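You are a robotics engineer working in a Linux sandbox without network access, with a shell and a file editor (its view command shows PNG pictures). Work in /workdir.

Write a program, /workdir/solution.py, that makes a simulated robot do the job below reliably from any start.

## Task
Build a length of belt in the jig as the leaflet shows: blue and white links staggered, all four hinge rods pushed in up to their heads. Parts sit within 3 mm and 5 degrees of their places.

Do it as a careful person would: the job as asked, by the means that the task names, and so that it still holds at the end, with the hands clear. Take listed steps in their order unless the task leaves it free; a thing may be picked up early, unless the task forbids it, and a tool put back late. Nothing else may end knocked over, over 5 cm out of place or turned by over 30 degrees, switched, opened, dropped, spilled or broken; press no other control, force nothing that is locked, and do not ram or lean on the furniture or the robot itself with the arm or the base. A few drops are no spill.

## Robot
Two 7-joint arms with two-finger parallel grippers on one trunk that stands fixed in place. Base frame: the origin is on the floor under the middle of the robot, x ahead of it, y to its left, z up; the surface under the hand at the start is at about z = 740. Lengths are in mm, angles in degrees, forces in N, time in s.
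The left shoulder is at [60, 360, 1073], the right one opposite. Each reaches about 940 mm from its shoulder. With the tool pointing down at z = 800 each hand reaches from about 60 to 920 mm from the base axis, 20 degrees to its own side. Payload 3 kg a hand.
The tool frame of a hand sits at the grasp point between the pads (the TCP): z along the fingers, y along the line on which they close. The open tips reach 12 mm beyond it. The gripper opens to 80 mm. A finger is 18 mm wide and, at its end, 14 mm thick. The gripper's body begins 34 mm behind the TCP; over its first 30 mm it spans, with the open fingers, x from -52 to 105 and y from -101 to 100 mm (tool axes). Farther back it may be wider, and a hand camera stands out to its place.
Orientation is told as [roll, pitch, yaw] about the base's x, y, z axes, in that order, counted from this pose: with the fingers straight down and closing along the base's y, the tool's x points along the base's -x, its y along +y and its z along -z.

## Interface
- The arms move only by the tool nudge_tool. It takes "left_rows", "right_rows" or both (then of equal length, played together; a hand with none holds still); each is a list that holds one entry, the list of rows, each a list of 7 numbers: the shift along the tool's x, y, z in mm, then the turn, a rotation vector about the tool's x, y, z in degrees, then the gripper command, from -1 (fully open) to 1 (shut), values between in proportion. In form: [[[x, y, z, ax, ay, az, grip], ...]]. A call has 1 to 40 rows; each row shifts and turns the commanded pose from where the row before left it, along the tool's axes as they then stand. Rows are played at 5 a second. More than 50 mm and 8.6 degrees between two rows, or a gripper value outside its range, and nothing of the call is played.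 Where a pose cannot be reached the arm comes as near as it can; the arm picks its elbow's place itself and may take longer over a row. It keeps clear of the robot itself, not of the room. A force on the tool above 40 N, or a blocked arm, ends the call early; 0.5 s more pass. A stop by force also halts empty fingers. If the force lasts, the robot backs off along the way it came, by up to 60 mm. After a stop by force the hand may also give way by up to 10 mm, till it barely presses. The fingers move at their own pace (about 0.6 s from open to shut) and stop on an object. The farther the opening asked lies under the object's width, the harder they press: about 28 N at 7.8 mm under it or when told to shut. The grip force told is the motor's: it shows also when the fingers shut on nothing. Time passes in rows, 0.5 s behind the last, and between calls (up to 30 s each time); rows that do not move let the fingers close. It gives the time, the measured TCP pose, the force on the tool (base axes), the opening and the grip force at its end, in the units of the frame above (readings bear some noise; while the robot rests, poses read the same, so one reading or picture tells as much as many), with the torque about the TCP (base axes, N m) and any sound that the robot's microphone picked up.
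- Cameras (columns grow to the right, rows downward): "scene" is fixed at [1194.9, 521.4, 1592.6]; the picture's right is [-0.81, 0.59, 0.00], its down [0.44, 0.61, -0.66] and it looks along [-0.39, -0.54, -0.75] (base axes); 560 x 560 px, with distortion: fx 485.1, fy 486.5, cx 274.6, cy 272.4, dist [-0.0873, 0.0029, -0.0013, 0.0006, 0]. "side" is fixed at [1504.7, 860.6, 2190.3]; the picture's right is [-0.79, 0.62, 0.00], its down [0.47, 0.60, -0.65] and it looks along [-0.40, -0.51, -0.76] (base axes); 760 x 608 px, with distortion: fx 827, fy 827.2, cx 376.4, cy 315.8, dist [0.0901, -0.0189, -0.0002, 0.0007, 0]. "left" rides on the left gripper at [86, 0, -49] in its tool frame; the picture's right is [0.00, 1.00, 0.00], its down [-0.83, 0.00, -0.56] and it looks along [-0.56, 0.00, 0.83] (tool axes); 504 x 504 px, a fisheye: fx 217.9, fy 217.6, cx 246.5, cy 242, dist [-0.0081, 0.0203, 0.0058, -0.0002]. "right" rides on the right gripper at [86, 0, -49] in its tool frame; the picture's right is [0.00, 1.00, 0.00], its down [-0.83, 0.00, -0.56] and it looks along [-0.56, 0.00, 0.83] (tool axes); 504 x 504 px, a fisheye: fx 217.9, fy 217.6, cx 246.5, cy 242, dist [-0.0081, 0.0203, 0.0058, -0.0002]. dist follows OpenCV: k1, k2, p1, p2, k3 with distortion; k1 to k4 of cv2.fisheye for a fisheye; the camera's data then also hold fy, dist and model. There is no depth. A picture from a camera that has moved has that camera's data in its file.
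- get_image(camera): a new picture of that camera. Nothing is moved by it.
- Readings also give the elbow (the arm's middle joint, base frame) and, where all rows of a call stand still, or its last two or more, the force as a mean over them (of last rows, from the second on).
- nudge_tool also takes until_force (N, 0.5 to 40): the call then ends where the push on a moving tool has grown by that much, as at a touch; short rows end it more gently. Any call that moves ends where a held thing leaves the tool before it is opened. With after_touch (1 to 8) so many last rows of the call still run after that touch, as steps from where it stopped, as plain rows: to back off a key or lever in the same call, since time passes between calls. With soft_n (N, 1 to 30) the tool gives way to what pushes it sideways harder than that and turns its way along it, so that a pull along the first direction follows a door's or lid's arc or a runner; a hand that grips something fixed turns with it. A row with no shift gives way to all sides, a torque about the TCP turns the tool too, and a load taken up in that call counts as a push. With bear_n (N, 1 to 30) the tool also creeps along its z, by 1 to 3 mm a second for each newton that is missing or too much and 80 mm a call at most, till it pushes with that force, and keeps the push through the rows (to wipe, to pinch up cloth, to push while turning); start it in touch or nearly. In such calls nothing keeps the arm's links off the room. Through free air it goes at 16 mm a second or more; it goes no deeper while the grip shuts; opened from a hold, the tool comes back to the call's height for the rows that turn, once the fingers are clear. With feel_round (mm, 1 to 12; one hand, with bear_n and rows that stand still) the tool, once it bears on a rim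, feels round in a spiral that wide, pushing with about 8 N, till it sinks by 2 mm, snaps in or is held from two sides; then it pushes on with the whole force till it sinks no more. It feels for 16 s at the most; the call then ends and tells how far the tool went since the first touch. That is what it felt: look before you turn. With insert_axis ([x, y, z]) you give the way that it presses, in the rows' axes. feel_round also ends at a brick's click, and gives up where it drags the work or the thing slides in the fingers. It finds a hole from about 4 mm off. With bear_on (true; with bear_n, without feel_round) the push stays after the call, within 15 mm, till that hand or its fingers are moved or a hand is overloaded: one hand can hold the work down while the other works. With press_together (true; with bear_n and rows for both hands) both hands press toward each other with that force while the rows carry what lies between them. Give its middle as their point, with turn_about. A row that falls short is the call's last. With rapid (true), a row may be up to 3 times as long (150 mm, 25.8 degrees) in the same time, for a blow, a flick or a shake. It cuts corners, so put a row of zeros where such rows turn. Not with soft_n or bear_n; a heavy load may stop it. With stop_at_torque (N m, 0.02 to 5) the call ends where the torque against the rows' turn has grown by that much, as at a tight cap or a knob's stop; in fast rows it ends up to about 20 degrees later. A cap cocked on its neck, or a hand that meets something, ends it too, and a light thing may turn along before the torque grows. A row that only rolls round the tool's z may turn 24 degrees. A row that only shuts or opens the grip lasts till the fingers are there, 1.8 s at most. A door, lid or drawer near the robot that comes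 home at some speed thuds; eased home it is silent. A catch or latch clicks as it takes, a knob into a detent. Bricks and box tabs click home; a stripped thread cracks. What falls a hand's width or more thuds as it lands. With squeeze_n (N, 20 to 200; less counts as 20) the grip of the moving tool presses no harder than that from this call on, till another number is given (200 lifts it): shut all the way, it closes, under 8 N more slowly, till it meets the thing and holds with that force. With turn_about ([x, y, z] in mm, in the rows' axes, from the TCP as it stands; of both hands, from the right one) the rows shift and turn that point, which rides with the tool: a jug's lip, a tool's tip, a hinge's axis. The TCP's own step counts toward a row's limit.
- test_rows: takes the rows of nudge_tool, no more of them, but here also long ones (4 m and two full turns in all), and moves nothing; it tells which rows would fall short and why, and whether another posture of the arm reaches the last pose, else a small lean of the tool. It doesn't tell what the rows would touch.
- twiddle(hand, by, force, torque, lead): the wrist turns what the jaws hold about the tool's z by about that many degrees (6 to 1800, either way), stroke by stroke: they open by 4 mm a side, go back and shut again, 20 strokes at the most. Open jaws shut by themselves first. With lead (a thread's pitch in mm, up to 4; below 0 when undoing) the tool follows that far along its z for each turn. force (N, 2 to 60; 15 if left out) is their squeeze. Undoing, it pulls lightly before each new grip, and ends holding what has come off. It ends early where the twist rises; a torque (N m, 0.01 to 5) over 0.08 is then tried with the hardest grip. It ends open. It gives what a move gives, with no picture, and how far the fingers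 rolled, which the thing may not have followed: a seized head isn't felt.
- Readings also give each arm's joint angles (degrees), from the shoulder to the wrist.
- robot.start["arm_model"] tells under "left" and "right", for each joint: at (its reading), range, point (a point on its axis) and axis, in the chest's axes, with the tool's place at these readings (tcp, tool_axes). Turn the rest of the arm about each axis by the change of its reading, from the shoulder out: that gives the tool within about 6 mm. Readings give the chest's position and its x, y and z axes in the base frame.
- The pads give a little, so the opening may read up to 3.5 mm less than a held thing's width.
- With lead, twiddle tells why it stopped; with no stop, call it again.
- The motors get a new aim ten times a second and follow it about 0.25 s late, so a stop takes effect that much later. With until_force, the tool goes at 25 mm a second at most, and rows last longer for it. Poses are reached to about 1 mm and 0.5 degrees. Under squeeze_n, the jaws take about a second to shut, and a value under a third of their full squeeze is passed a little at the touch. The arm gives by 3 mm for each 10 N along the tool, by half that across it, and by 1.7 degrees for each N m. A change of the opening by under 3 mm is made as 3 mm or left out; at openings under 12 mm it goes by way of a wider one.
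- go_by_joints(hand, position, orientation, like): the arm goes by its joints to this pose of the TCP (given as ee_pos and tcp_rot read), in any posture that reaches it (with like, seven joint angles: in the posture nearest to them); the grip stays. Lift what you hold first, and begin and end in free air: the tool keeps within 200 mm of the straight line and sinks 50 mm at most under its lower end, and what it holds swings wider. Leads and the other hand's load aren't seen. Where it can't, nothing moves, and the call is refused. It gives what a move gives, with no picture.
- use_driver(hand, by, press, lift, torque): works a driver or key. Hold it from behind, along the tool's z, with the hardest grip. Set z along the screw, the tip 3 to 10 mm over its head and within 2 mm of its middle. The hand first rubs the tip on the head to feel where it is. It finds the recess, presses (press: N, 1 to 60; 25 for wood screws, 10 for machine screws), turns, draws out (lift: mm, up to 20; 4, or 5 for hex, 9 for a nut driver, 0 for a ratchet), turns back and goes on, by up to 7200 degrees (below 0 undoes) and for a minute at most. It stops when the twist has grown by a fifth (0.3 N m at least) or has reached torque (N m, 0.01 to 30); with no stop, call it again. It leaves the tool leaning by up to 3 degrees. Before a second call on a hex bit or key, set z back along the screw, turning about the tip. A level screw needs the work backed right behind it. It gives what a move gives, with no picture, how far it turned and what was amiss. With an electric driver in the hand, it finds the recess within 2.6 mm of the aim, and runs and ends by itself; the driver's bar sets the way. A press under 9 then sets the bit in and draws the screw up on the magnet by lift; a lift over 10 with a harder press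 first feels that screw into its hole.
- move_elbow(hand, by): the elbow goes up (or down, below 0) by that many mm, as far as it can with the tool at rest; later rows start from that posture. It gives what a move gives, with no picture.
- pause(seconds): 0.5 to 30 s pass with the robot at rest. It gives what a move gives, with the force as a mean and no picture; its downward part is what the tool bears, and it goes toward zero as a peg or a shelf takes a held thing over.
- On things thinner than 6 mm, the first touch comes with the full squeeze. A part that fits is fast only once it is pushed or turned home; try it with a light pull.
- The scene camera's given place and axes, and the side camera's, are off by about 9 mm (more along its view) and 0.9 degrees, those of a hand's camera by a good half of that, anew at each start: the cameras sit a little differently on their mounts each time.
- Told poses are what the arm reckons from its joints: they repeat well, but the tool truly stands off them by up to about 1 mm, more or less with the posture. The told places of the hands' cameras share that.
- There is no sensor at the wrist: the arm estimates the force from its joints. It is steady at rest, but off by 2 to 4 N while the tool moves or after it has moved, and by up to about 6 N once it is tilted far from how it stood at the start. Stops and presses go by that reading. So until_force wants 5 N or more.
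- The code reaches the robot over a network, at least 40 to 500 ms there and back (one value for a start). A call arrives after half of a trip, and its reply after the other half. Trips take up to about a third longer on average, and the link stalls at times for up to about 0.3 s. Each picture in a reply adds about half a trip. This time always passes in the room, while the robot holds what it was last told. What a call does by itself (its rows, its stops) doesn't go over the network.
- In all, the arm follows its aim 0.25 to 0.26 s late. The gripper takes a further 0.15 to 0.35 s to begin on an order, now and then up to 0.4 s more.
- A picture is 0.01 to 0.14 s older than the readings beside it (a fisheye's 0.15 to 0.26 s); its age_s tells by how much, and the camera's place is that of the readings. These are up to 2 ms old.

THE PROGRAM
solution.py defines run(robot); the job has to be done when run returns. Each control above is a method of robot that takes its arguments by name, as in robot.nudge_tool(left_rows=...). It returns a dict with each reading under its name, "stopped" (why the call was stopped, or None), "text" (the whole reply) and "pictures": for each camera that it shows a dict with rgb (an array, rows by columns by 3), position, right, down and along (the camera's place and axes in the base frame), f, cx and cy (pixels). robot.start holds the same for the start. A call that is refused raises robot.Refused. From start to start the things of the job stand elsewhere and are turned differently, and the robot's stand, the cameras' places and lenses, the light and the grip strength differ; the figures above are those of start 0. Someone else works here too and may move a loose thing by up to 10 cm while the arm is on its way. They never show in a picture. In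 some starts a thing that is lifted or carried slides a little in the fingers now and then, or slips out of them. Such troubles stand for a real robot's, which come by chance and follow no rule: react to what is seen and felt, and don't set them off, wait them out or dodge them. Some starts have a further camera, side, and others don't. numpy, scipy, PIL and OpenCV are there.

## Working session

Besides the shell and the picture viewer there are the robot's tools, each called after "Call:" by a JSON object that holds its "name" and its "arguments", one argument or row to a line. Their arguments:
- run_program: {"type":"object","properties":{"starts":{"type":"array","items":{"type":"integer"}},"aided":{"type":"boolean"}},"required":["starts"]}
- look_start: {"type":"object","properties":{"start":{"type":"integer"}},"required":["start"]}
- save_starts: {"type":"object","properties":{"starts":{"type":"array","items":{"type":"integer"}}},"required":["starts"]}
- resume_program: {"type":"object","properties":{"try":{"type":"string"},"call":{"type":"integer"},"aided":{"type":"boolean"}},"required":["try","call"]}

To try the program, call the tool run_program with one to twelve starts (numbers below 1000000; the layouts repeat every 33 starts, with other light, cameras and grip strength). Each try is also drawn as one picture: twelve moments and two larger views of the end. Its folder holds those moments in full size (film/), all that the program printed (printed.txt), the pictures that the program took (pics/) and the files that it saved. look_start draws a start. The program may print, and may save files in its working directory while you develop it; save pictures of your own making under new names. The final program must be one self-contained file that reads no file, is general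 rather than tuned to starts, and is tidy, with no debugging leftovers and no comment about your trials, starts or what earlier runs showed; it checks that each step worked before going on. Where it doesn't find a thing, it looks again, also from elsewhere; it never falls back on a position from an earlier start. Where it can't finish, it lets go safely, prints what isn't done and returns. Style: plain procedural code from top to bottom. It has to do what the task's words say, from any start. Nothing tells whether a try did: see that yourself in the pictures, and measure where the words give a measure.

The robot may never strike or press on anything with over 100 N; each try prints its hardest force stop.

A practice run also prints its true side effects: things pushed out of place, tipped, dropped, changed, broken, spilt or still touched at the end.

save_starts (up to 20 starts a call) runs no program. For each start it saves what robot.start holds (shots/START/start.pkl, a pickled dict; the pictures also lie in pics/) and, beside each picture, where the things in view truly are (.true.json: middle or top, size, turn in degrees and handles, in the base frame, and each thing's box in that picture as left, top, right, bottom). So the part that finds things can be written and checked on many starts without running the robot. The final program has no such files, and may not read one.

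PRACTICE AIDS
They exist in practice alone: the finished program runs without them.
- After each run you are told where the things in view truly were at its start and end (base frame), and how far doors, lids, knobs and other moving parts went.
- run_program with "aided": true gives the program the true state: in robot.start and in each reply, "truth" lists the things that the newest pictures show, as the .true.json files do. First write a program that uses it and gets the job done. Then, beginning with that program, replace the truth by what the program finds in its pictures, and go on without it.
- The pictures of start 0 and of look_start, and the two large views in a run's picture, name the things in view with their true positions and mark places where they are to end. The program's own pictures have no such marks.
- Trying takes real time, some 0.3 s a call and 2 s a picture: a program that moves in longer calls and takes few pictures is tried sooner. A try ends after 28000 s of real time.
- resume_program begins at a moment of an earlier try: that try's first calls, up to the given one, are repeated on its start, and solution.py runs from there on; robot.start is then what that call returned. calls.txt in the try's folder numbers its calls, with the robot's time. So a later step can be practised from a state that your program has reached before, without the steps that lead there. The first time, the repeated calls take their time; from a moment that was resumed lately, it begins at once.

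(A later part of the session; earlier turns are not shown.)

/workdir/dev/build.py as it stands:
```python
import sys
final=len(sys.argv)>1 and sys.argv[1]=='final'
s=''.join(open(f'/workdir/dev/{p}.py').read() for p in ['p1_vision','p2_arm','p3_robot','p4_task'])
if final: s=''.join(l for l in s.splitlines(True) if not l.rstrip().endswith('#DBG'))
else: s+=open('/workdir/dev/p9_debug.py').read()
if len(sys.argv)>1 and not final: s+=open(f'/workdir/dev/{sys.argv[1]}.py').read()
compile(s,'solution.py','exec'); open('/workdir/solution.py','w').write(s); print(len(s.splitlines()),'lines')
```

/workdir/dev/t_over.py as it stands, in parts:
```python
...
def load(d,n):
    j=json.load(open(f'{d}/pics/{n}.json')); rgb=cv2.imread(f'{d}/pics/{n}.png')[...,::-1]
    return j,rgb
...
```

```bash
cd /workdir; sed -n 290,550p solution.py
```

```text
    best, each = merit.argmax(1), np.arange(len(index))
    a, b, c = (strength[each, best + k] for k in range(3))
    offsets = steps[best] + 0.5 * np.clip(0.5 * (a - c) / np.minimum(a - 2 * b + c, -1e-6), -1, 1)
    clipped = (sample(view["image"], across)[..., 1] > 250).astype(float)
    offsets += BLOOM * (clipped[each, best + 4] - clipped[each, best])
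    weights = np.clip((b - 4) / 14, 0, 1) * (merit.max(1) > 0) * np.minimum(2 * stretch, 1)
    pull = np.stack([((pixels(view, points + 0.01 * axis) - spots) * normals).sum(1) / 0.01 for axis in np.eye(3)], 1)
    own = pull @ (inv(view["eye"]) @ pose)[:3, :3]
    slope = np.hstack([own, np.radians(np.cross(SHAPES[kind]["points"][index], own))])
    return offsets, weights, clipped[:, 2 * reach + 2], slope


LEVEL = (5, 5, 0.01, 0.01, 0.01, 5)     # how freely a thing that stands level may move in a fit
LOOSE = (5, 5, 5, 5, 5, 5)
ROLLING = (5, 5, 0.3, 0.01, 0.1, 5)
TUMBLING = (5, 5, 5, 0.01, 5, 5)


def fit(views, kind, pose, freedom=LEVEL, others=(), reaches=(4, 4, 3, 3, 2, 2, 2)):
    """Moves a thing's model onto its edges in the pictures; gives the pose and the share of edges that match."""
    moved, stiffness = np.zeros(6), 0.3 / np.array(freedom, float) ** 2
    for turn, reach in enumerate(reaches):
        if turn % 3 == 0:
            shown = [(view, visible_edges(view, kind, pose, others)) for view in views]
        if sum(len(index) for _, index in shown) < 25:
            return pose, 0.0
        matches = [match_edges(view, kind, pose, index, reach) for view, index in shown if len(index)]
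        offsets, weights, clipped, slope = map(np.concatenate, zip(*matches))
        for repeat in range(2):
            weighted = slope.T * (weights / (1 + (offsets / (0.25 * reach)) ** 2)) ** 2
            step = np.linalg.solve(weighted @ slope + np.diag(stiffness), weighted @ offsets - stiffness * moved)
            offsets, moved, pose = offsets - slope @ step, moved + step, pose @ frame(step[:3], step[3:])
    matched = (abs(offsets) < 0.6) * np.minimum(2 * weights, 1)
    return pose, float(matched.sum() / np.maximum(matched, 1 - 0.6 * clipped).sum())


def edge_field(view, kind, blur):
    """For each pixel, the direction of the edges about it, as a vector at twice their angle."""
    if (kind, blur) not in view["fields"]:
        smooth = cv2.GaussianBlur(layer(view, kind), (0, 0), 0.7)
        gx, gy = (cv2.Sobel(smooth, cv2.CV_32F, k, 1 - k, scale=1 / 8) for k in (1, 0))
        xx, xy, yy = (gx * gx).sum(2), (gx * gy).sum(2), (gy * gy).sum(2)
        field = np.dstack([xx - yy, 2 * xy]) / (xx + yy + 60)[..., None]
        view["fields"][kind, blur] = cv2.GaussianBlur(field, (0, 0), blur)
    return view["fields"][kind, blur]


def search(views, kind, poses, radius, step, blur=1.0, others=(), ground=None):
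    """Tries the poses, each shifted over a grid, level or along the ground; gives each one's best, best first."""
    ticks = step * np.arange(-round(radius / step), round(radius / step) + 1)
    shifts = np.array([(x, y, 0.0) for x in ticks for y in ticks])
    found = []
    for pose in poses:
        if ground is not None:
            feet = place(pose, FEET[kind]) + (shifts * (1, 1, 0))[:, None]
            shifts[:, 2] = (sample(ground, on_map(feet), cv2.INTER_NEAREST) - feet[..., 2]).max(1)
        total, count = np.zeros(len(shifts)), 10
        for view in views:
            index = visible_edges(view, kind, pose, others)
            index = index[::1 + len(index) // 250]
            if len(index):
                points, _, normals, _ = edges_in_picture(view, kind, pose, index)
                doubled = np.stack([normals[:, 0] ** 2 - normals[:, 1] ** 2, 2 * normals.prod(1)], 1)
                spots = pixels(view, (points + (shifts @ view["eye"][:3, :3])[:, None]).astype(np.float32))
                total += (sample(edge_field(view, kind, blur), spots) * doubled).sum((1, 2))
                count += len(index)
        found.append((total.max() / count, frame(shifts[total.argmax()]) @ pose))
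    return sorted(found, key=lambda entry: -entry[0])


# ---------------------------------------------------------------- the bench from above

MAP_STEP = 2.0
MAP = np.stack(np.meshgrid(np.arange(200, 1060, MAP_STEP), np.arange(-720, 720, MAP_STEP), indexing="ij"), -1)


def on_map(points):
    """The map's column and row at these points."""
    return ((points[..., :2] - MAP[0, 0]) / MAP_STEP)[..., ::-1]


def relief(solids):
    """A map of the heights of the bench and of these solids, each given by its corners."""
    ground = np.full(MAP.shape[:2], TABLE, np.float32)
    for corners in sorted(solids, key=lambda corners: corners[:, 2].max()):
        cv2.fillConvexPoly(ground, cv2.convexHull(on_map(corners).round().astype(np.int32)), corners[:, 2].max())
    return ground


def from_above(view, height, others=()):
    """The picture laid out on a level plane, its colours balanced on the bench; and where it shows that plane."""
    points = np.dstack([MAP, np.full(MAP.shape[:2], height)])
    seen = in_sight(view, points[::4, ::4], others) & (norm(points[::4, ::4] - view["eye"][:3, 3], axis=2) < 700)
    seen = cv2.resize(seen.astype(np.uint8), MAP.shape[1::-1], interpolation=cv2.INTER_NEAREST) > 0
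    colours = sample(view["image"], pixels(view, place(inv(view["eye"]), points))) + 4
    grey = colours[seen & (colours.min(2) > 0.65 * colours.max(2))]
    if len(grey):
        colours = colours / np.median(grey, axis=0)
    return colours.astype(np.float32), seen


def patches(mask, least, most):
    """The map's points of each connected patch whose area lies between least and most."""
    count, labels, stats, _ = cv2.connectedComponentsWithStats(mask.astype(np.uint8))
    return [MAP[labels == k] for k in range(1, count) if least <= stats[k, cv2.CC_STAT_AREA] * MAP_STEP ** 2 <= most]


def find_jig(views):
    """The green plate with rails on three sides and posts on the fourth."""
    found = []
    for view in views:
        colours, seen = from_above(view, TABLE + JIG_HEIGHT)
        green = seen & (colours[..., 1] > 1.15 * colours[..., 0]) & (colours[..., 1] > 1.05 * colours[..., 2])
        green = cv2.morphologyEx(green.astype(np.uint8), cv2.MORPH_OPEN, np.ones((9, 9), np.uint8))
        for points in patches(green, 12000, 45000):
            (x, y), sides, angle = cv2.minAreaRect(points.astype(np.float32))
            if max(sides) < 260:
                poses = [flat(x, y, TABLE + JIG_HEIGHT, angle + quarter + a)
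                         for quarter in (0, 90, 180, 270) for a in (-4, -2, 0, 2, 4)]
                for _, pose in search([view], "jig", poses, 24, 2)[:6]:
                    found.append(fit([view], "jig", pose, (5, 5, 3, 0.3, 0.3, 5)))
    return max(found, key=lambda entry: entry[1], default=(None, 0.0))


def find_leaflet(views, jig):
    """The leaflet stands behind the jig and faces it."""
    poses = [flat(*place(jig, (0, 250, 0))[:2], TABLE, yaw_of(jig) + a) for a in range(-30, 31, 2)]
    _, pose = search(views, "leaflet", poses, 168, 6, 2.5)[0]
    return search(views, "leaflet", [pose @ flat(0, 0, 0, a) for a in np.arange(-3, 3.1, 0.5)], 12, 2)[0][1]


def tinted(colours, seen, kind):
    """Where the map has the colour of this kind of part."""
    red, green, blue = colours.transpose(2, 0, 1)
    if kind == "blue":
        return seen & (blue > 1.4 * red) & (blue > 1.25 * green)
    if kind == "rod":
        return seen & (red > 1.5 * blue) & (red > 1.2 * green)
    grey = np.where(seen, colours.min(2), 1)
    ground = cv2.medianBlur(np.clip(80 * grey, 0, 255).astype(np.uint8), 51) / 80
    busy = cv2.morphologyEx(grey, cv2.MORPH_GRADIENT, np.ones((7, 7), np.uint8))
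    bluish = cv2.dilate(tinted(colours, seen, "blue").astype(np.uint8), np.ones((7, 7), np.uint8)) > 0
    return seen & (grey > 1.06 * ground) & (busy > 0.25 * ground) & ~bluish


def best_fit(views, kind, poses, radius, others, freedom=LEVEL, tries=3):
    """Searches about the poses, then fits the most promising ones; gives the best pose and its quality."""
    distance = min(norm(view["eye"][:3, 3] - poses[0][:3, 3]) for view in views)
    step = max(distance / 150, radius / 14)
    found = search(views, kind, poses, radius, step, 1.0 if step * 150 < 1.3 * distance else 2.0, others)
    return max((fit(views, kind, pose, freedom, others) for _, pose in found[:tries]), key=lambda entry: entry[1])


def find_links(view, kind, height, others):
    """The links of this kind that stand at this height, each with the quality of its fit."""
    coloured = tinted(*from_above(view, height + 13, others), needed_as(kind))
    density = cv2.GaussianBlur(coloured.astype(np.float32), (0, 0), 4 + 1.5 * CELLS[kind])
    peaks = (density > 0.12) & (density == cv2.dilate(density, np.ones((21, 21), np.uint8)))
    peaks &= norm(MAP - view["eye"][:2, 3], axis=2) < 420
    yaws = range(0, 360 if kind in OVERTURNED else 180, 9)
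    found = [best_fit([view], kind, [flat(*spot, height, yaw) for yaw in yaws], 20, others)
             for spot in MAP[peaks][np.argsort(-density[peaks])[:10]]]
    return [(pose, quality) for pose, quality in found
            if quality > 0.5 and in_sight(view, place(pose, SHAPES[kind]["points"][::9]), others).mean() > 0.75]


def find_lying(views, colour, others):
    """The links of this colour that seem to lie on the bench or in the jig, any way up: kind, pose and quality."""
    kinds = [kind for kind in CELLS if needed_as(kind) == colour]
    return [(kind, *fit(views, kind, pose, LEVEL, others))
            for view, kind, height in itertools.product(views, kinds, (TABLE, TABLE + JIG_HEIGHT))
            for pose, _ in find_links(view, kind, height, others)]


def lying_rod(head, direction, height):
    """A rod that lies level on the rest, or else with its head and its tip on the bench."""
    pose = flat(*head, TABLE + height, np.degrees(np.arctan2(direction[1], direction[0])))
    return pose if height == ROD_REST else pose @ frame(turn=(0, -1.1, 0))


def orange_at(view, pose, strips):
    """How orange the picture is at each point of these strips, which are given in the frame of this pose."""
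    return sample(layer(view, "rod"), pixels(view, place(inv(view["eye"]) @ pose, strips)))[..., 0]


def orange_across(view, point, direction):
    """How much orange the picture shows across a rod: twice as much at its head as at its tip."""
    strips = [[(x, y, 0) for y in range(-14, 15)] for x in range(-4, 5)]
    return orange_at(view, lying_rod(point, direction, ROD_REST), strips).sum()


def shaft_seen(view, rod, poses):
    """For each of these poses in a rod's frame, how surely a shaft shows there, from -1 to 1."""
    orange = orange_at(view, rod, [place(pose, [(0, y, 3) for y in range(-4, 5)]) for pose in poses])
    return np.minimum(orange.max(1) / SHAFT_ORANGE, 2) - 1


def tipped_as_seen(view, rod):
    """The pose of a rod that is seen from behind its head, tipped so that it ends where its shaft is seen to end."""
    tips = np.array([frame(turn=(0, angle, 0)) for angle in np.arange(-15, 10, 0.1)])
    tip = tips[np.cumsum(shaft_seen(view, rod, tips @ flat(-150, 0, 0))).argmax()]
    return rod @ tip if tilt_of(tip) > 1.05 and in_sight(view, place(rod @ tip, [(-150, 0, 8)])).all() else rod


def find_rods(view, others):
    """The rods on the rest or on the bench, each with the quality of its fit."""
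    found, eye = [], view["eye"][:3, 3]
    for points in patches(tinted(*from_above(view, TABLE + ROD_REST, others), "rod"), 500, 3500):
        middle = points.mean(0)
        direction = np.linalg.svd(points - middle, full_matrices=False)[2][0]
        if 125 < np.ptp(points @ direction) < 190:
            ends = [(middle + (((points - middle) @ way).max() - 13) * way, way) for way in (direction, -direction)]
            end, direction = max(ends, key=lambda entry: orange_across(view, *entry))
            fits = []
            for height, likelihood in ((ROD_REST, 1), (6, 0.85)):
                head = eye[:2] + (end - eye[:2]) * (eye[2] - TABLE - height) / (eye[2] - TABLE - ROD_REST)
                pose, quality = best_fit([view], "rod", [lying_rod(head, direction, height)], 12, others, ROLLING)
                fits.append((pose, likelihood * quality))
            found.append(max(fits, key=lambda entry: entry[1]))
    return [(pose, quality) for pose, quality in found
            if quality > 0.45 and in_sight(view, place(pose, [(12, 0, 0), (-ROD_TIP - 4, 0, 0)]), others).all()]


def slid_along(views, rod):
    """A shaft looks alike all along: moves a rod along its line, either way round, to where its ends match too."""
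    poses = [rod @ flat(x - ROD_TIP / 2, 0, 0, yaw) @ flat(ROD_TIP / 2, 0, 0)
             for x in range(-90, 91, 3) for yaw in (0, 180)]
    return best_fit(views, "rod", poses, 0, (), TUMBLING, 2)[0]


def find_fallen(views, kind, middle, ground, others):
    """A part that has come to rest on other things near this point, level or aslant; and the quality of its fit."""
    if kind == "rod":
        yaws, origin, freedom = range(0, 360, 4), flat(ROD_TIP / 2, 0, 0), TUMBLING
        leans = [[(0, pitch, 0) for pitch in pitches] for pitches in ((0, 6, -6), (12, -12, 18, -18, 24, -24))]
    else:
        yaws, origin, freedom = range(0, 180, 9), frame(), LOOSE
        leans = [[(x, y, 0) for x in range(-48, 49, 12) for y in range(-48, 49, 12) if low <= np.hypot(x, y) < high]
                 for low, high in ((0, 1), (1, 20), (20, 40), (40, 50))]
    tiles = [middle[:2] + (x, y) for x in (-54, 0, 54) for y in (-54, 0, 54)]
    best = (None, 0.0)
    for turns in leans:
        poses = [flat(*tile, TABLE + JIG_HEIGHT, yaw) @ frame(turn=turn) @ origin
                 for tile in tiles for yaw in yaws for turn in turns]
        for _, pose in search(views, kind, poses, 27, 3, 2.0, (), ground)[:12]:
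            nearby = [pose @ inv(origin) @ flat(0, 0, up, yaw * yaws.step) @ origin
                      for up in (0, -3) for yaw in (0, -0.3, 0.3)]
            pose, _ = best_fit(views, kind, nearby, 4, (), freedom, 1)
            if kind == "rod":
                pose = slid_along(views, pose)
            feet = place(pose, FEET[kind])
            if (sample(ground, on_map(feet[None]))[0] > feet[:, 2] + 5).mean() < 0.25:
                best = max(best, fit(views, kind, pose, freedom, others), key=lambda entry: entry[1])
        if best[1] > 0.68:
            break
    return best


# ---------------------------------------------------------------- reach and clearance

SIDE = {"left": 1, "right": -1}
```

```bash
cd /workdir/dev; cat t_lying.py; python3 - <<'E'
import glob,pickle
for f in sorted(glob.glob('/workdir/runs/*/fallen.pkl')):
    d=pickle.load(open(f,'rb'))
    if d: print(f.split('/')[3],[(e['kind'],round(e['found'][1],2)) for e in d])
E
```

```text
import sys,pickle,glob,time,numpy as np,cv2
src=open('/tmp/dbg.py').read(); g={'__name__':'offline'}; exec(src,g)
globals().update({k:v for k,v in g.items() if not k.startswith('__')})
for run in sys.argv[1:]:
  d=f'/workdir/runs/{run}/'
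  K=pickle.load(open(d+'views.pkl','rb'))
  for F in pickle.load(open(d+'fallen.pkl','rb'))[:4]:
    if F['kind']=='rod': continue
    views=[dict(K[n],image=K[n]['rgb'].astype(np.float32),fields={}) for n in F['views']]
    t=time.time(); fs=sorted(find_lying(views,F['kind'],F['others']),key=lambda f:-f[2])
    p,q=F['found']
    print(run,F['kind'],F['middle'].round(),'was',None if p is None else p[:3,3].round(),round(q,2),round(time.time()-t),[(k,p[:3,3].round().tolist(),round(yaw_of(p)),round(q,2)) for k,p,q in fs[:5]],flush=True)
018_start133 [('blue', 0.77), ('blue', 0.3), ('white', 0.7), ('blue', 0.7), ('rod', 0.81), ('rod', 0.86), ('rod', 0.47), ('rod', 0.52), ('rod', 0.52), ('rod', 0.5)]
018_start138 [('white', 0.32), ('white', 0.82), ('blue', 0.85), ('white', 0.84), ('blue', 0.77), ('rod', 0.57), ('rod', 0.56), ('rod', 0.76), ('rod', 0.72), ('rod', 0.41), ('rod', 0.4), ('rod', 0.43)]
018_start144 [('white', 0.86), ('blue', 0.84), ('blue', 0.82), ('white', 0.33), ('white', 0.36), ('white', 0.29), ('white', 0.38), ('white', 0.31)]
018_start157 [('white', 0.75), ('blue', 0.84), ('blue', 0.81), ('white', 0.74), ('blue', 0.76), ('blue', 0.69), ('blue', 0.71), ('blue', 0.71), ('blue', 0.79)]
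019_start133 [('white', 0.81), ('blue', 0.79), ('blue', 0.8), ('blue', 0.71), ('white', 0.73), ('blue', 0.74), ('rod', 0.77), ('rod', 0.79), ('rod', 0.8)]
019_start138 [('white', 0.35), ('blue', 0.83), ('white', 0.4), ('white', 0.41), ('white', 0.41), ('white', 0.36)]
019_start141 [('white', 0.67), ('blue', 0.77), ('blue', 0.72), ('white', 0.29), ('white', 0.29), ('white', 0.3), ('white', 0.29), ('white', 0.31)]
019_start157 [('white', 0.73), ('blue', 0.79), ('white', 0.69), ('blue', 0.73), ('rod', 0.84), ('rod', 0.82), ('rod', 0.84)]
020_start133 [('white', 0.27), ('white', 0.66), ('white', 0.22), ('white', 0.75), ('white', 0.77), ('white', 0.25), ('white', 0.22), ('white', 0.73), ('white', 0.52), ('white', 0.17), ('white', 0.65), ('white', 0.23), ('white', 0.29), ('white', 0.35), ('white', 0.31), ('white', 0.36), ('white', 0.32), ('white', 0.32)]
020_start134 [('white', 0.8), ('white', 0.71), ('white', 0.79), ('white', 0.83), ('white', 0.43), ('white', 0.7), ('white', 0.7), ('white', 0.23), ('white', 0.28), ('white', 0.29), ('white', 0.66), ('white', 0.63), ('white', 0.64), ('white', 0.55), ('white', 0.26), ('white', 0.68), ('white', 0.74)]
020_start138 [('white', 0.75), ('white', 0.55), ('white', 0.46), ('white', 0.84), ('white', 0.39), ('white', 0.37), ('white', 0.39), ('white', 0.4), ('white', 0.4), ('white', 0.36), ('white', 0.36), ('white', 0.46)]
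020_start144 [('white', 0.75), ('white', 0.29), ('white', 0.83), ('white', 0.28), ('white', 0.39), ('white', 0.32), ('white', 0.84), ('white', 0.78), ('white', 0.65), ('white', 0.83)]
021_start133 [('white', 0.62), ('white', 0.76), ('white', 0.72), ('blue', 0.66)]
021_start138 [('white', 0.8), ('white', 0.8), ('white', 0.85), ('white', 0.83), ('white', 0.8), ('white', 0.85), ('white', 0.82), ('white', 0.77), ('white', 0.78), ('white', 0.81), ('white', 0.77)]
022_start133 [('blue', 0.8), ('blue', 0.8)]
022_start138 [('blue', 0.86)]
022_start157 [('blue', 0.78)]
032_start106 [('white', 0.72)]
032_start427 [('blue', 0.44), ('blue', 0.37), ('blue', 0.33), ('blue', 0.38), ('blue', 0.31)]
033_start427 [('blue', 0.84)]
034_start305 [('blue', 0.16), ('blue', 0.77), ('blue', 0.22), ('blue', 0.17), ('blue', 0.35), ('blue', 0.27), ('blue', 0.34), ('blue', 0.3)]
034_start307 [('blue', 0.85), ('blue', 0.19), ('blue', 0.21), ('blue', 0.29), ('blue', 0.4), ('blue', 0.3), ('blue', 0.3)]
034_start311 [('blue', 0.21), ('blue', 0.21), ('blue', 0.3), ('blue', 0.29), ('blue', 0.31), ('blue', 0.3)]
034_start313 [('blue', 0.81), ('blue', 0.21), ('blue', 0.78), ('blue', 0.69), ('blue', 0.8), ('blue', 0.68), ('blue', 0.77)]
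034_start318 [('blue', 0.3), ('blue', 0.25), ('blue', 0.29), ('blue', 0.3), ('blue', 0.32), ('blue', 0.31)]
034_start32 [('blue', 0.2), ('blue', 0.18), ('blue', 0.3), ('blue', 0.33), ('blue', 0.3), ('blue', 0.35)]
035_start305 [('blue', 0.78)]
035_start307 [('blue', 0.18), ('blue', 0.88), ('blue', 0.91), ('blue', 0.3), ('blue', 0.33), ('blue', 0.32), ('blue', 0.3), ('blue', 0.31)]
035_start313 [('blue', 0.35)]
039_start535 [('white', 0.4), ('blue', 0.8), ('white', 0.79), ('white', 0.35)]
041_start535 [('white', 0.21)]
```

```bash
cd /workdir/dev; python3 build.py >/dev/null; cp ../solution.py /tmp/dbg.py; python3 build.py final; (timeout 570 python3 t_lying.py 018_start133 018_start138 018_start144 018_start157 019_start133 019_start138 019_start141 019_start157 > /tmp/a.txt 2>&1 &  timeout 570 python3 t_lying.py 020_start133 020_start138 020_start144 021_start133 022_start133 022_start138 022_start157 032_start106 033_start427 > /tmp/b.txt 2>&1; wait); cut -c1-330 /tmp/a.txt /tmp/b.txt
```

```text
1748 lines
018_start133 blue [673.  29. 845.] was [670.  26. 777.] 0.77 26 []
018_start133 blue [599. 118. 845.] was [598. 121. 775.] 0.3 25 []
018_start133 white [662.  61. 845.] was [662.  61. 798.] 0.7 69 []
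018_start133 blue [669. -23. 845.] was [689. -16. 781.] 0.7 23 []
018_start138 white [596. -42. 845.] was [581.  13. 783.] 0.32 77 [('white on end', [593.0, -16.0, 770.0], -90, 0.73), ('white on end', [593.0, -16.0, 770.0], -90, 0.71), ('white on end', [593.0, -16.0, 770.0], -90, 0.71), ('white on end', [772.0, -210.0, 770.0], 173, 0.49), ('white on end', [802.0, -207.0, 770.0], 72, 0.48)]
018_start138 white [ 557. -139.  768.] was [ 556. -139.  749.] 0.82 85 [('white on back', [805.0, -39.0, 770.0], -35, 0.47), ('white on rib', [809.0, -30.0, 770.0], -71, 0.43), ('white on rib', [797.0, -209.0, 770.0], -29, 0.37), ('white on rib', [644.0, -316.0, 770.0], 3, 0.35), ('white on back', [638.0, -313.0, 770.0], 6, 0.28
018_start138 blue [684.  63. 845.] was [688.  65. 774.] 0.85 32 [('blue', [689.0, 64.0, 770.0], 86, 0.36)]
018_start138 white [722.  23. 845.] was [712.  27. 776.] 0.84 71 [('white on back', [712.0, -233.0, 770.0], -176, 0.33)]
018_start144 white [701. -22. 845.] was [670. -13. 770.] 0.86 83 [('white', [670.0, -13.0, 770.0], 108, 0.85), ('white', [670.0, -13.0, 770.0], 108, 0.85), ('white', [670.0, -13.0, 770.0], 108, 0.84), ('white on rib', [567.0, -227.0, 770.0], 68, 0.42), ('white on rib', [857.0, -98.0, 770.0], -81, 0.29)]
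018_start144 blue [634.   3. 845.] was [635.   4. 778.] 0.84 32 []
018_start144 blue [650.  53. 845.] was [669.  55. 770.] 0.82 28 [('blue', [669.0, 55.0, 770.0], 90, 0.82), ('blue', [669.0, 55.0, 770.0], 90, 0.82), ('blue', [669.0, 55.0, 770.0], 90, 0.81)]
020_start133 white [682. 124. 845.] was [601.  74. 796.] 0.27 91 [('white on rib', [701.0, 164.0, 740.0], -18, 0.78), ('white on rib', [701.0, 164.0, 740.0], -18, 0.78), ('white on rib', [701.0, 164.0, 740.0], -18, 0.78), ('white on rib', [754.0, -195.0, 770.0], 99, 0.41), ('white on back', [680.0, -118.0, 770.0], -134, 0.24)]
020_start133 white [536. -14. 845.] was [418.  14. 740.] 0.66 61 [('white on rib', [702.0, 165.0, 740.0], -18, 0.72), ('white on rib', [702.0, 165.0, 740.0], 162, 0.71), ('white on back', [418.0, 14.0, 740.0], 131, 0.66), ('white on back', [418.0, 14.0, 740.0], 131, 0.66), ('white on back', [418.0, 14.0, 740.0], 131, 0.65)]
020_start133 white [447.  55. 758.] was [528.  88. 756.] 0.22 65 [('white on rib', [703.0, 165.0, 740.0], -17, 0.72)]
020_start133 white [541.  10. 845.] was [482.   1. 740.] 0.75 74 [('white on rib', [701.0, 164.0, 740.0], -18, 0.84), ('white on rib', [701.0, 164.0, 740.0], -18, 0.84), ('white on back', [482.0, 1.0, 740.0], 62, 0.76), ('white on back', [482.0, 1.0, 740.0], 62, 0.76), ('white on back', [482.0, 1.0, 740.0], 62, 0.76)]
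020_start138 white [597. 118. 845.] was [562. 204. 740.] 0.75 85 [('white on back', [562.0, 204.0, 740.0], 150, 0.8), ('white on back', [562.0, 204.0, 740.0], 150, 0.79), ('white on back', [562.0, 204.0, 740.0], 150, 0.79), ('white on rib', [613.0, -205.0, 770.0], 91, 0.44), ('white on back', [538.0, -159.0, 770.0], -109, 0.31)]
020_start138 white [615. 123. 845.] was [ 646. -221.  770.] 0.55 83 [('white on rib', [611.0, 161.0, 740.0], 33, 0.78), ('white on rib', [611.0, 162.0, 740.0], -147, 0.78), ('white on rib', [611.0, 162.0, 740.0], -147, 0.77), ('white on back', [646.0, -222.0, 770.0], 4, 0.55), ('white on rib', [616.0, -203.0, 770.0], 89, 0.42)]
020_start138 white [ 642. -222.  789.] was [620. 139. 770.] 0.46 73 [('white on back', [620.0, 139.0, 770.0], 9, 0.46), ('white on rib', [802.0, -244.0, 770.0], -83, 0.4), ('white on rib', [771.0, -263.0, 770.0], -13, 0.26)]
```

```bash
cd /workdir; cmp solution.py dev/bak12/solution_final4.py && echo same
```

```text
same
```

Call:
{"name": "run_program", "arguments": {
  "starts": [546,548,549,551,553,554,555,556,558,559,560,568]
}}

```text
start 546: the program ran to its end; ended at 762 s after 482 calls; force stops 0; side effects: none; picture: runs/043_start546/film.png
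truly, at the start (base frame, mm): long belt link middle [832.0, -46.0, 754.0], turned 150.0 degrees; short belt link middle [854.0, -310.0, 754.0], turned -127.0 degrees; long belt link middle [676.0, -267.0, 754.0], turned -78.0 degrees; short belt link middle [659.0, -466.0, 754.0], turned 21.0 degrees; long belt link middle [540.0, -222.0, 754.0], turned -26.0 degrees; short belt link middle [528.0, -335.0, 754.0], turned -132.0 degrees; long belt link middle [568.0, 145.0, 754.0], turned -14.0 degrees; short belt link middle [514.0, -123.0, 754.0], turned -62.0 degrees; hinge rod middle [843.0, 125.0, 759.0], turned 86.0 degrees; hinge rod middle [809.0, 128.0, 759.0], turned 86.0 degrees; hinge rod middle [775.0, 130.0, 759.0], turned 86.0 degrees; hinge rod middle [741.0, 133.0, 759.0], turned 86.0 degrees; belt leaflet middle [338.0, -50.0, 873.0], turned 91.0 degrees; rod rest middle [792.0, 123.0, 750.0], turned 86.0 degrees
truly, at the end (base frame, mm): long belt link middle [603.0, -56.0, 784.0], turned -89.0 degrees; short belt link middle [604.0, -131.0, 784.0], turned -90.0 degrees; long belt link middle [641.0, -106.0, 784.0], turned -90.0 degrees; short belt link middle [718.0, -31.0, 784.0], turned 90.0 degrees; long belt link middle [718.0, -106.0, 784.0], turned 90.0 degrees; short belt link middle [680.0, -131.0, 784.0], turned -90.0 degrees; long belt link middle [680.0, -56.0, 784.0], turned 90.0 degrees; short belt link middle [641.0, -31.0, 784.0], turned -89.0 degrees; hinge rod middle [585.0, -73.0, 776.0], turned 91.0 degrees; hinge rod middle [622.0, -73.0, 776.0], turned 91.0 degrees; hinge rod middle [660.0, -73.0, 776.0], turned 91.0 degrees; hinge rod middle [699.0, -73.0, 776.0], turned 90.0 degrees

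start 548: the program ran to its end; ended at 708 s after 469 calls; force stops 0; side effects: none; picture: runs/043_start548/film.png
truly, at the start (base frame, mm): long belt link middle [467.0, 115.0, 754.0], turned -60.0 degrees; short belt link middle [554.0, 294.0, 754.0], turned -121.0 degrees; long belt link middle [643.0, 204.0, 754.0], turned -79.0 degrees; short belt link middle [425.0, 344.0, 754.0], turned 13.0 degrees; long belt link middle [783.0, 80.0, 756.0], turned -111.0 degrees; short belt link middle [744.0, 453.0, 754.0], turned -158.0 degrees; long belt link middle [444.0, -92.0, 754.0], turned -135.0 degrees; short belt link middle [704.0, -105.0, 754.0], turned 82.0 degrees; hinge rod middle [637.0, -248.0, 759.0], turned -88.0 degrees; hinge rod middle [671.0, -247.0, 759.0], turned -88.0 degrees; hinge rod middle [705.0, -246.0, 759.0], turned -88.0 degrees; hinge rod middle [739.0, -245.0, 759.0], turned -88.0 degrees; rod rest middle [688.0, -241.0, 750.0], turned -88.0 degrees
truly, at the end (base frame, mm): long belt link middle [582.0, 56.0, 784.0], turned -90.0 degrees; short belt link middle [620.0, 81.0, 784.0], turned 90.0 degrees; long belt link middle [658.0, 56.0, 784.0], turned -90.0 degrees; short belt link middle [696.0, 81.0, 784.0], turned 90.0 degrees; long belt link middle [697.0, 6.0, 784.0], turned -89.0 degrees; short belt link middle [659.0, -19.0, 784.0], turned -90.0 degrees; long belt link middle [620.0, 6.0, 784.0], turned 90.0 degrees; short belt link middle [582.0, -19.0, 784.0], turned 90.0 degrees; hinge rod middle [601.0, 23.0, 776.0], turned -90.0 degrees; hinge rod middle [640.0, 23.0, 776.0], turned -90.0 degrees; hinge rod middle [678.0, 23.0, 776.0], turned -90.0 degrees; hinge rod middle [716.0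, 23.0, 776.0], turned -89.0 degrees

start 549: the program ran to its end; ended at 805 s after 462 calls; force stops 0; side effects: none; picture: runs/043_start549/film.png
truly, at the start (base frame, mm): long belt link middle [447.0, 141.0, 754.0], turned -117.0 degrees; short belt link middle [439.0, 280.0, 754.0], turned -121.0 degrees; long belt link middle [855.0, 360.0, 754.0], turned -15.0 degrees; short belt link middle [596.0, 401.0, 754.0], turned -122.0 degrees; long belt link middle [692.0, 255.0, 754.0], turned -86.0 degrees; short belt link middle [694.0, 397.0, 754.0], turned -148.0 degrees; long belt link middle [403.0, -357.0, 754.0], turned -66.0 degrees; short belt link middle [424.0, -93.0, 754.0], turned -173.0 degrees; hinge rod middle [608.0, -250.0, 759.0], turned -108.0 degrees; hinge rod middle [640.0, -261.0, 759.0], turned -108.0 degrees; hinge rod middle [672.0, -271.0, 759.0], turned -108.0 degrees; hinge rod middle [704.0, -282.0, 759.0], turned -108.0 degrees; rod rest middle [658.0, -260.0, 750.0], turned -108.0 degrees
truly, at the end (base frame, mm): long belt link middle [583.0, 56.0, 784.0], turned -90.0 degrees; short belt link middle [659.0, -19.0, 784.0], turned -90.0 degrees; long belt link middle [697.0, 6.0, 784.0], turned -89.0 degrees; short belt link middle [620.0, 81.0, 784.0], turned 90.0 degrees; long belt link middle [621.0, 6.0, 784.0], turned -90.0 degrees; short belt link middle [697.0, 81.0, 784.0], turned 90.0 degrees; long belt link middle [659.0, 56.0, 784.0], turned -90.0 degrees; short belt link middle [582.0, -19.0, 784.0], turned 90.0 degrees; hinge rod middle [640.0, 23.0, 776.0], turned -90.0 degrees; hinge rod middle [601.0, 23.0, 776.0], turned -90.0 degrees; hinge rod middle [678.0, 23.0, 776.0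], turned -90.0 degrees; hinge rod middle [716.0, 23.0, 776.0], turned -89.0 degrees

start 551: the program ran to its end; ended at 802 s after 524 calls; force stops 0; side effects: none; picture: runs/043_start551/film.png
truly, at the start (base frame, mm): long belt link middle [733.0, -319.0, 754.0], turned 26.0 degrees; short belt link middle [590.0, -391.0, 754.0], turned -131.0 degrees; long belt link middle [604.0, -273.0, 754.0], turned -152.0 degrees; short belt link middle [456.0, -394.0, 754.0], turned -13.0 degrees; long belt link middle [785.0, -485.0, 754.0], turned 94.0 degrees; short belt link middle [591.0, -543.0, 754.0], turned -111.0 degrees; long belt link middle [586.0, 85.0, 754.0], turned -52.0 degrees; short belt link middle [819.0, 1.0, 754.0], turned 173.0 degrees; hinge rod middle [711.0, 236.0, 759.0], turned 63.0 degrees; hinge rod middle [681.0, 252.0, 759.0], turned 63.0 degrees; hinge rod middle [651.0, 268.0, 759.0], turned 63.0 degrees; hinge rod middle [621.0, 283.0, 759.0], turned 63.0 degrees; belt leaflet middle [409.0, -96.0, 873.0], turned 93.0 degrees; rod rest middle [663.0, 254.0, 750.0], turned 63.0 degrees
truly, at the end (base frame, mm): long belt link middle [641.0, -156.0, 784.0], turned 90.0 degrees; short belt link middle [718.0, -81.0, 784.0], turned -90.0 degrees; long belt link middle [718.0, -156.0, 784.0], turned -90.0 degrees; short belt link middle [641.0, -81.0, 784.0], turned -90.0 degrees; long belt link middle [603.0, -106.0, 784.0], turned 91.0 degrees; short belt link middle [679.0, -181.0, 784.0], turned -90.0 degrees; long belt link middle [680.0, -106.0, 784.0], turned -90.0 degrees; short belt link middle [603.0, -181.0, 784.0], turned 90.0 degrees; hinge rod middle [584.0, -123.0, 776.0], turned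 91.0 degrees; hinge rod middle [622.0, -123.0, 776.0], turned 90.0 degrees; hinge rod middle [660.0, -123.0, 776.0], turned 90.0 degrees; hinge rod middle [699.0, -123.0, 776.0], turned 90.0 degrees

start 553: the program ran to its end; ended at 799 s after 492 calls; force stops 0; side effects: none; picture: runs/043_start553/film.png
truly, at the start (base frame, mm): long belt link middle [643.0, -141.0, 754.0], turned -168.0 degrees; short belt link middle [600.0, -277.0, 754.0], turned 134.0 degrees; long belt link middle [738.0, -366.0, 754.0], turned 22.0 degrees; short belt link middle [814.0, -156.0, 754.0], turned -11.0 degrees; long belt link middle [532.0, -120.0, 754.0], turned 87.0 degrees; short belt link middle [725.0, -232.0, 754.0], turned 55.0 degrees; long belt link middle [641.0, 462.0, 754.0], turned 173.0 degrees; short belt link middle [854.0, 125.0, 754.0], turned 71.0 degrees; hinge rod middle [850.0, 300.0, 759.0], turned 107.0 degrees; hinge rod middle [817.0, 290.0, 759.0], turned 107.0 degrees; hinge rod middle [785.0, 280.0, 759.0], turned 107.0 degrees; hinge rod middle [752.0, 270.0, 759.0], turned 107.0 degrees; belt leaflet middle [373.0, -23.0, 873.0], turned 85.0 degrees; rod rest middle [803.0, 279.0, 750.0], turned 107.0 degrees
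truly, at the end (base frame, mm): long belt link middle [717.0, -6.0, 784.0], turned -89.0 degrees; short belt link middle [679.0, -31.0, 784.0], turned 90.0 degrees; long belt link middle [603.0, 44.0, 784.0], turned 91.0 degrees; short belt link middle [603.0, -31.0, 784.0], turned -90.0 degrees; long belt link middle [641.0, -6.0, 784.0], turned -90.0 degrees; short belt link middle [717.0, 69.0, 784.0], turned 91.0 degrees; long belt link middle [679.0, 44.0, 784.0], turned 90.0 degrees; short belt link middle [641.0, 69.0, 784.0], turned 90.0 degrees; hinge rod middle [584.0, 27.0, 776.0], turned 90.0 degrees; hinge rod middle [622.0, 27.0, 776.0], turned 90.0 degrees; hinge rod middle [660.0, 27.0, 776.0], turned 90.0 degrees; hinge rod middle [698.0, 27.0, 776.0], turned 91.0 degrees

start 554: the program ran to its end; ended at 1035 s after 646 calls; force stops 0; side effects: none; picture: runs/043_start554/film.png
truly, at the start (base frame, mm): long belt link middle [720.0, 170.0, 754.0], turned -43.0 degrees; short belt link middle [586.0, -188.0, 754.0], turned 179.0 degrees; long belt link middle [810.0, -289.0, 754.0], turned -25.0 degrees; short belt link middle [814.0, -139.0, 754.0], turned -8.0 degrees; long belt link middle [602.0, 186.0, 754.0], turned -95.0 degrees; short belt link middle [626.0, -423.0, 754.0], turned 102.0 degrees; long belt link middle [549.0, 330.0, 754.0], turned 76.0 degrees; short belt link middle [873.0, 207.0, 754.0], turned 69.0 degrees; hinge rod middle [801.0, 382.0, 759.0], turned 79.0 degrees; hinge rod middle [767.0, 388.0, 759.0], turned 79.0 degrees; hinge rod middle [734.0, 395.0, 759.0], turned 79.0 degrees; hinge rod middle [701.0, 401.0, 759.0], turned 79.0 degrees; belt leaflet middle [359.0, -23.0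, 873.0], turned 95.0 degrees
truly, at the end (base frame, mm): long belt link middle [718.0, -6.0, 784.0], turned -90.0 degrees; short belt link middle [718.0, 69.0, 784.0], turned 90.0 degrees; long belt link middle [603.0, 44.0, 784.0], turned -89.0 degrees; short belt link middle [641.0, 69.0, 784.0], turned 91.0 degrees; long belt link middle [679.0, 44.0, 784.0], turned -90.0 degrees; short belt link middle [679.0, -31.0, 784.0], turned 90.0 degrees; long belt link middle [641.0, -6.0, 784.0], turned -90.0 degrees; short belt link middle [603.0, -31.0, 784.0], turned -90.0 degrees; hinge rod middle [584.0, 27.0, 776.0], turned 91.0 degrees; hinge rod middle [622.0, 27.0, 776.0], turned 90.0 degrees; hinge rod middle [660.0, 27.0, 776.0], turned 90.0 degrees; hinge rod middle [698.0, 28.0, 776.0], turned 90.0 degrees

start 555: the program ran to its end; ended at 770 s after 450 calls; force stops 1, the hardest at 40 N; side effects: none; picture: runs/043_start555/film.png
truly, at the start (base frame, mm): long belt link middle [544.0, 135.0, 754.0], turned 23.0 degrees; short belt link middle [463.0, 326.0, 754.0], turned 100.0 degrees; long belt link middle [722.0, 486.0, 754.0], turned -35.0 degrees; short belt link middle [555.0, 250.0, 754.0], turned -148.0 degrees; long belt link middle [835.0, 334.0, 754.0], turned 9.0 degrees; short belt link middle [847.0, 473.0, 754.0], turned 9.0 degrees; long belt link middle [638.0, -56.0, 754.0], turned 47.0 degrees; short belt link middle [888.0, 59.0, 754.0], turned 24.0 degrees; hinge rod middle [528.0, -238.0, 759.0], turned -77.0 degrees; hinge rod middle [561.0, -231.0, 759.0], turned -77.0 degrees; hinge rod middle [594.0, -223.0, 759.0], turned -77.0 degrees; hinge rod middle [628.0, -216.0, 759.0],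 turned -77.0 degrees; rod rest middle [576.0, -221.0, 750.0], turned -77.0 degrees
truly, at the end (base frame, mm): long belt link middle [683.0, 156.0, 784.0], turned -90.0 degrees; short belt link middle [758.0, 81.0, 784.0], turned 90.0 degrees; long belt link middle [758.0, 156.0, 784.0], turned -90.0 degrees; short belt link middle [721.0, 181.0, 784.0], turned 90.0 degrees; long belt link middle [796.0, 106.0, 784.0], turned -90.0 degrees; short belt link middle [797.0, 181.0, 784.0], turned -90.0 degrees; long belt link middle [721.0, 106.0, 784.0], turned -90.0 degrees; short belt link middle [683.0, 81.0, 784.0], turned 90.0 degrees; hinge rod middle [702.0, 123.0, 776.0], turned -90.0 degrees; hinge rod middle [739.0, 122.0, 776.0], turned -90.0 degrees; hinge rod middle [777.0, 123.0, 776.0], turned -90.0 degrees; hinge rod middle [815.0, 123.0, 776.0], turned -90.0 degrees

start 556: the program ran to its end; ended at 853 s after 476 calls; force stops 0; side effects: none; picture: runs/043_start556/film.png
truly, at the start (base frame, mm): long belt link middle [398.0, -63.0, 754.0], turned 31.0 degrees; short belt link middle [742.0, 149.0, 754.0], turned -171.0 degrees; long belt link middle [682.0, -176.0, 754.0], turned -51.0 degrees; short belt link middle [774.0, 368.0, 754.0], turned -111.0 degrees; long belt link middle [545.0, 161.0, 754.0], turned 132.0 degrees; short belt link middle [718.0, 240.0, 754.0], turned 30.0 degrees; long belt link middle [761.0, -380.0, 754.0], turned -89.0 degrees; short belt link middle [384.0, -289.0, 754.0], turned 3.0 degrees; hinge rod middle [519.0, -381.0, 759.0], turned -64.0 degrees; hinge rod middle [549.0, -366.0, 759.0], turned -64.0 degrees; hinge rod middle [580.0, -351.0, 759.0], turned -64.0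 degrees; hinge rod middle [611.0, -336.0, 759.0], turned -64.0 degrees; rod rest middle [562.0, -353.0, 750.0], turned -64.0 degrees
truly, at the end (base frame, mm): long belt link middle [533.0, 6.0, 784.0], turned 90.0 degrees; short belt link middle [533.0, -69.0, 784.0], turned 90.0 degrees; long belt link middle [571.0, -44.0, 784.0], turned -90.0 degrees; short belt link middle [647.0, 31.0, 784.0], turned 90.0 degrees; long belt link middle [647.0, -44.0, 784.0], turned 90.0 degrees; short belt link middle [571.0, 31.0, 784.0], turned -90.0 degrees; long belt link middle [609.0, 6.0, 784.0], turned -90.0 degrees; short belt link middle [609.0, -69.0, 784.0], turned -90.0 degrees; hinge rod middle [552.0, -27.0, 776.0], turned -90.0 degrees; hinge rod middle [589.0, -27.0, 776.0], turned -90.0 degrees; hinge rod middle [628.0, -27.0, 776.0], turned -90.0 degrees; hinge rod middle [666.0, -27.0, 776.0], turned -90.0 degrees; rod rest middle [562.0, -353.0, 750.0], turned -64.0 degrees

start 558: the program ran to its end; ended at 641 s after 395 calls; force stops 0; side effects: none; picture: runs/043_start558/film.png
truly, at the start (base frame, mm): long belt link middle [557.0, 199.0, 754.0], turned 179.0 degrees; short belt link middle [795.0, 260.0, 754.0], turned -135.0 degrees; long belt link middle [913.0, 224.0, 754.0], turned -161.0 degrees; short belt link middle [717.0, 370.0, 754.0], turned -143.0 degrees; long belt link middle [516.0, 20.0, 754.0], turned 50.0 degrees; short belt link middle [594.0, 384.0, 754.0], turned 141.0 degrees; long belt link middle [705.0, -247.0, 754.0], turned 81.0 degrees; short belt link middle [574.0, -162.0, 754.0], turned -8.0 degrees; hinge rod middle [492.0, -332.0, 759.0], turned -63.0 degrees; hinge rod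 middle [523.0, -317.0, 759.0], turned -63.0 degrees; hinge rod middle [553.0, -302.0, 759.0], turned -63.0 degrees; hinge rod middle [583.0, -286.0, 759.0], turned -63.0 degrees; rod rest middle [535.0, -304.0, 750.0], turned -63.0 degrees
truly, at the end (base frame, mm): long belt link middle [671.0, -45.0, 784.0], turned -90.0 degrees; short belt link middle [747.0, 29.0, 784.0], turned 91.0 degrees; long belt link middle [999.0, 176.0, 754.0], turned -158.0 degrees; short belt link middle [671.0, 30.0, 784.0], turned 90.0 degrees; long belt link middle [633.0, 5.0, 784.0], turned -90.0 degrees; short belt link middle [633.0, -70.0, 784.0], turned 90.0 degrees; long belt link middle [708.0, 5.0, 784.0], turned 90.0 degrees; short belt link middle [709.0, -69.0, 784.0], turned -90.0 degrees; hinge rod middle [492.0, -332.0, 759.0], turned -63.0 degrees; hinge rod middle [523.0, -317.0, 759.0], turned -63.0 degrees; hinge rod middle [553.0, -302.0, 759.0], turned -63.0 degrees; hinge rod middle [583.0, -286.0, 759.0], turned -63.0 degrees; rod rest middle [535.0, -304.0, 750.0], turned -63.0 degrees
Not done: the blue link of row 4 is not in its place.
Not done: the rod behind row 1 is not pushed home.
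Not done: the rod behind row 2 is not pushed home.
Not done: the rod behind row 3 is not pushed home.
Not done: the rod behind row 4 is not pushed home.

start 559: the program ran to its end; ended at 722 s after 466 calls; force stops 0; side effects: none; picture: runs/043_start559/film.png
truly, at the start (base frame, mm): long belt link middle [753.0, -303.0, 754.0], turned -164.0 degrees; short belt link middle [736.0, -430.0, 754.0], turned 1.0 degrees; long belt link middle [671.0, -554.0, 754.0], turned -93.0 degrees; short belt link middle [590.0, -301.0, 754.0], turned -139.0 degrees; long belt link middle [556.0, -160.0, 754.0], turned -99.0 degrees; short belt link middle [885.0, -231.0, 754.0], turned -170.0 degrees; long belt link middle [765.0, 35.0, 754.0], turned -179.0 degrees; short belt link middle [470.0, 147.0, 754.0], turned -163.0 degrees; hinge rod middle [820.0, 230.0, 759.0], turned 127.0 degrees; hinge rod middle [793.0, 210.0, 759.0], turned 127.0 degrees; hinge rod middle [766.0, 189.0, 759.0], turned 127.0 degrees; hinge rod middle [739.0, 168.0, 759.0], turned 127.0 degrees; belt leaflet middle [399.0, -171.0, 873.0], turned 92.0 degrees; rod rest middle [783.0, 195.0, 750.0], turned 127.0 degrees
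truly, at the end (base frame, mm): long belt link middle [692.0, -156.0, 784.0], turned -90.0 degrees; short belt link middle [729.0, -181.0, 784.0], turned 90.0 degrees; long belt link middle [730.0, -106.0, 784.0], turned -89.0 degrees; short belt link middle [768.0, -81.0, 784.0], turned -90.0 degrees; long belt link middle [768.0, -156.0, 784.0], turned 90.0 degrees; short belt link middle [654.0, -181.0, 784.0], turned -90.0 degrees; long belt link middle [653.0, -106.0, 784.0], turned 91.0 degrees; short belt link middle [692.0, -81.0, 784.0], turned -90.0 degrees; hinge rod middle [634.0, -123.0, 776.0], turned 91.0 degrees; hinge rod middle [672.0, -122.0, 776.0], turned 90.0 degrees; hinge rod middle [749.0, -123.0, 776.0], turned 90.0 degrees; hinge rod middle [710.0, -123.0, 776.0], turned 90.0 degrees; belt leaflet middle [399.0, -171.0, 873.0], turned 92.0 degrees

start 560: the program ran to its end; ended at 769 s after 449 calls; force stops 0; side effects: none; picture: runs/043_start560/film.png
truly, at the start (base frame, mm): long belt link middle [386.0, 65.0, 754.0], turned -129.0 degrees; short belt link middle [358.0, 243.0, 754.0], turned 171.0 degrees; long belt link middle [573.0, 225.0, 754.0], turned -102.0 degrees; short belt link middle [363.0, 315.0, 754.0], turned 4.0 degrees; long belt link middle [530.0, 458.0, 754.0], turned 43.0 degrees; short belt link middle [722.0, 219.0, 754.0], turned 160.0 degrees; long belt link middle [694.0, -109.0, 754.0], turned -52.0 degrees; short belt link middle [539.0, -104.0, 754.0], turned 63.0 degrees; hinge rod middle [445.0, -319.0, 759.0], turned -69.0 degrees; hinge rod middle [476.0, -307.0, 759.0], turned -69.0 degrees; hinge rod middle [508.0, -294.0, 759.0], turned -69.0 degrees; hinge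 rod middle [540.0, -282.0, 759.0], turned -69.0 degrees; rod rest middle [490.0, -295.0, 750.0], turned -69.0 degrees
truly, at the end (base frame, mm): long belt link middle [533.0, 106.0, 784.0], turned 90.0 degrees; short belt link middle [609.0, 31.0, 784.0], turned -89.0 degrees; long belt link middle [572.0, 56.0, 784.0], turned -90.0 degrees; short belt link middle [647.0, 131.0, 784.0], turned 90.0 degrees; long belt link middle [648.0, 56.0, 784.0], turned -90.0 degrees; short belt link middle [571.0, 131.0, 784.0], turned 90.0 degrees; long belt link middle [609.0, 106.0, 784.0], turned -90.0 degrees; short belt link middle [533.0, 31.0, 784.0], turned 90.0 degrees; hinge rod middle [553.0, 73.0, 776.0], turned -90.0 degrees; hinge rod middle [590.0, 73.0, 776.0], turned -90.0 degrees; hinge rod middle [628.0, 73.0, 776.0], turned -89.0 degrees; hinge rod middle [667.0, 73.0, 776.0], turned -90.0 degrees; rod rest middle [490.0, -295.0, 750.0], turned -69.0 degrees

start 568: the program ran to its end; ended at 2045 s after 1019 calls; force stops 0; side effects: none; picture: runs/043_start568/film.png
truly, at the start (base frame, mm): long belt link middle [865.0, -240.0, 754.0], turned -107.0 degrees; short belt link middle [741.0, -291.0, 754.0], turned -109.0 degrees; long belt link middle [646.0, -221.0, 754.0], turned -101.0 degrees; short belt link middle [872.0, -5.0, 754.0], turned -101.0 degrees; long belt link middle [461.0, -341.0, 754.0], turned -120.0 degrees; short belt link middle [701.0, -459.0, 754.0], turned -59.0 degrees; long belt link middle [640.0, 144.0, 754.0], turned 101.0 degrees; short belt link middle [380.0, 259.0, 754.0], turned -41.0 degrees; hinge rod middle [731.0, 342.0, 759.0], turned 117.0 degrees; hinge rod middle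 [701.0, 327.0, 759.0], turned 117.0 degrees; hinge rod middle [670.0, 312.0, 759.0], turned 117.0 degrees; hinge rod middle [640.0, 296.0, 759.0], turned 117.0 degrees; rod rest middle [688.0, 314.0, 750.0], turned 117.0 degrees; belt leaflet middle [393.0, -30.0, 873.0], turned 107.0 degrees
truly, at the end (base frame, mm): long belt link middle [865.0, -240.0, 754.0], turned -107.0 degrees; short belt link middle [679.0, -80.0, 784.0], turned -90.0 degrees; long belt link middle [717.0, -55.0, 784.0], turned -89.0 degrees; short belt link middle [656.0, 98.0, 753.0], turned 96.0 degrees; long belt link middle [641.0, -55.0, 784.0], turned -90.0 degrees; short belt link middle [717.0, 19.0, 784.0], turned -90.0 degrees; long belt link middle [679.0, -5.0, 784.0], turned 90.0 degrees; short belt link middle [641.0, 20.0, 784.0], turned -90.0 degrees; hinge rod middle [731.0, 342.0, 759.0], turned 117.0 degrees; hinge rod middle [701.0, 327.0, 759.0], turned 117.0 degrees; hinge rod middle [670.0, 312.0, 759.0], turned 117.0 degrees; hinge rod middle [640.0, 296.0, 759.0], turned 117.0 degrees
Not done: the white link of row 4 is not in its place.
Not done: the blue link of row 4 is not in its place.
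Not done: the rod behind row 1 is not pushed home.
Not done: the rod behind row 2 is not pushed home.
Not done: the rod behind row 3 is not pushed home.
Not done: the rod behind row 4 is not pushed home.
```

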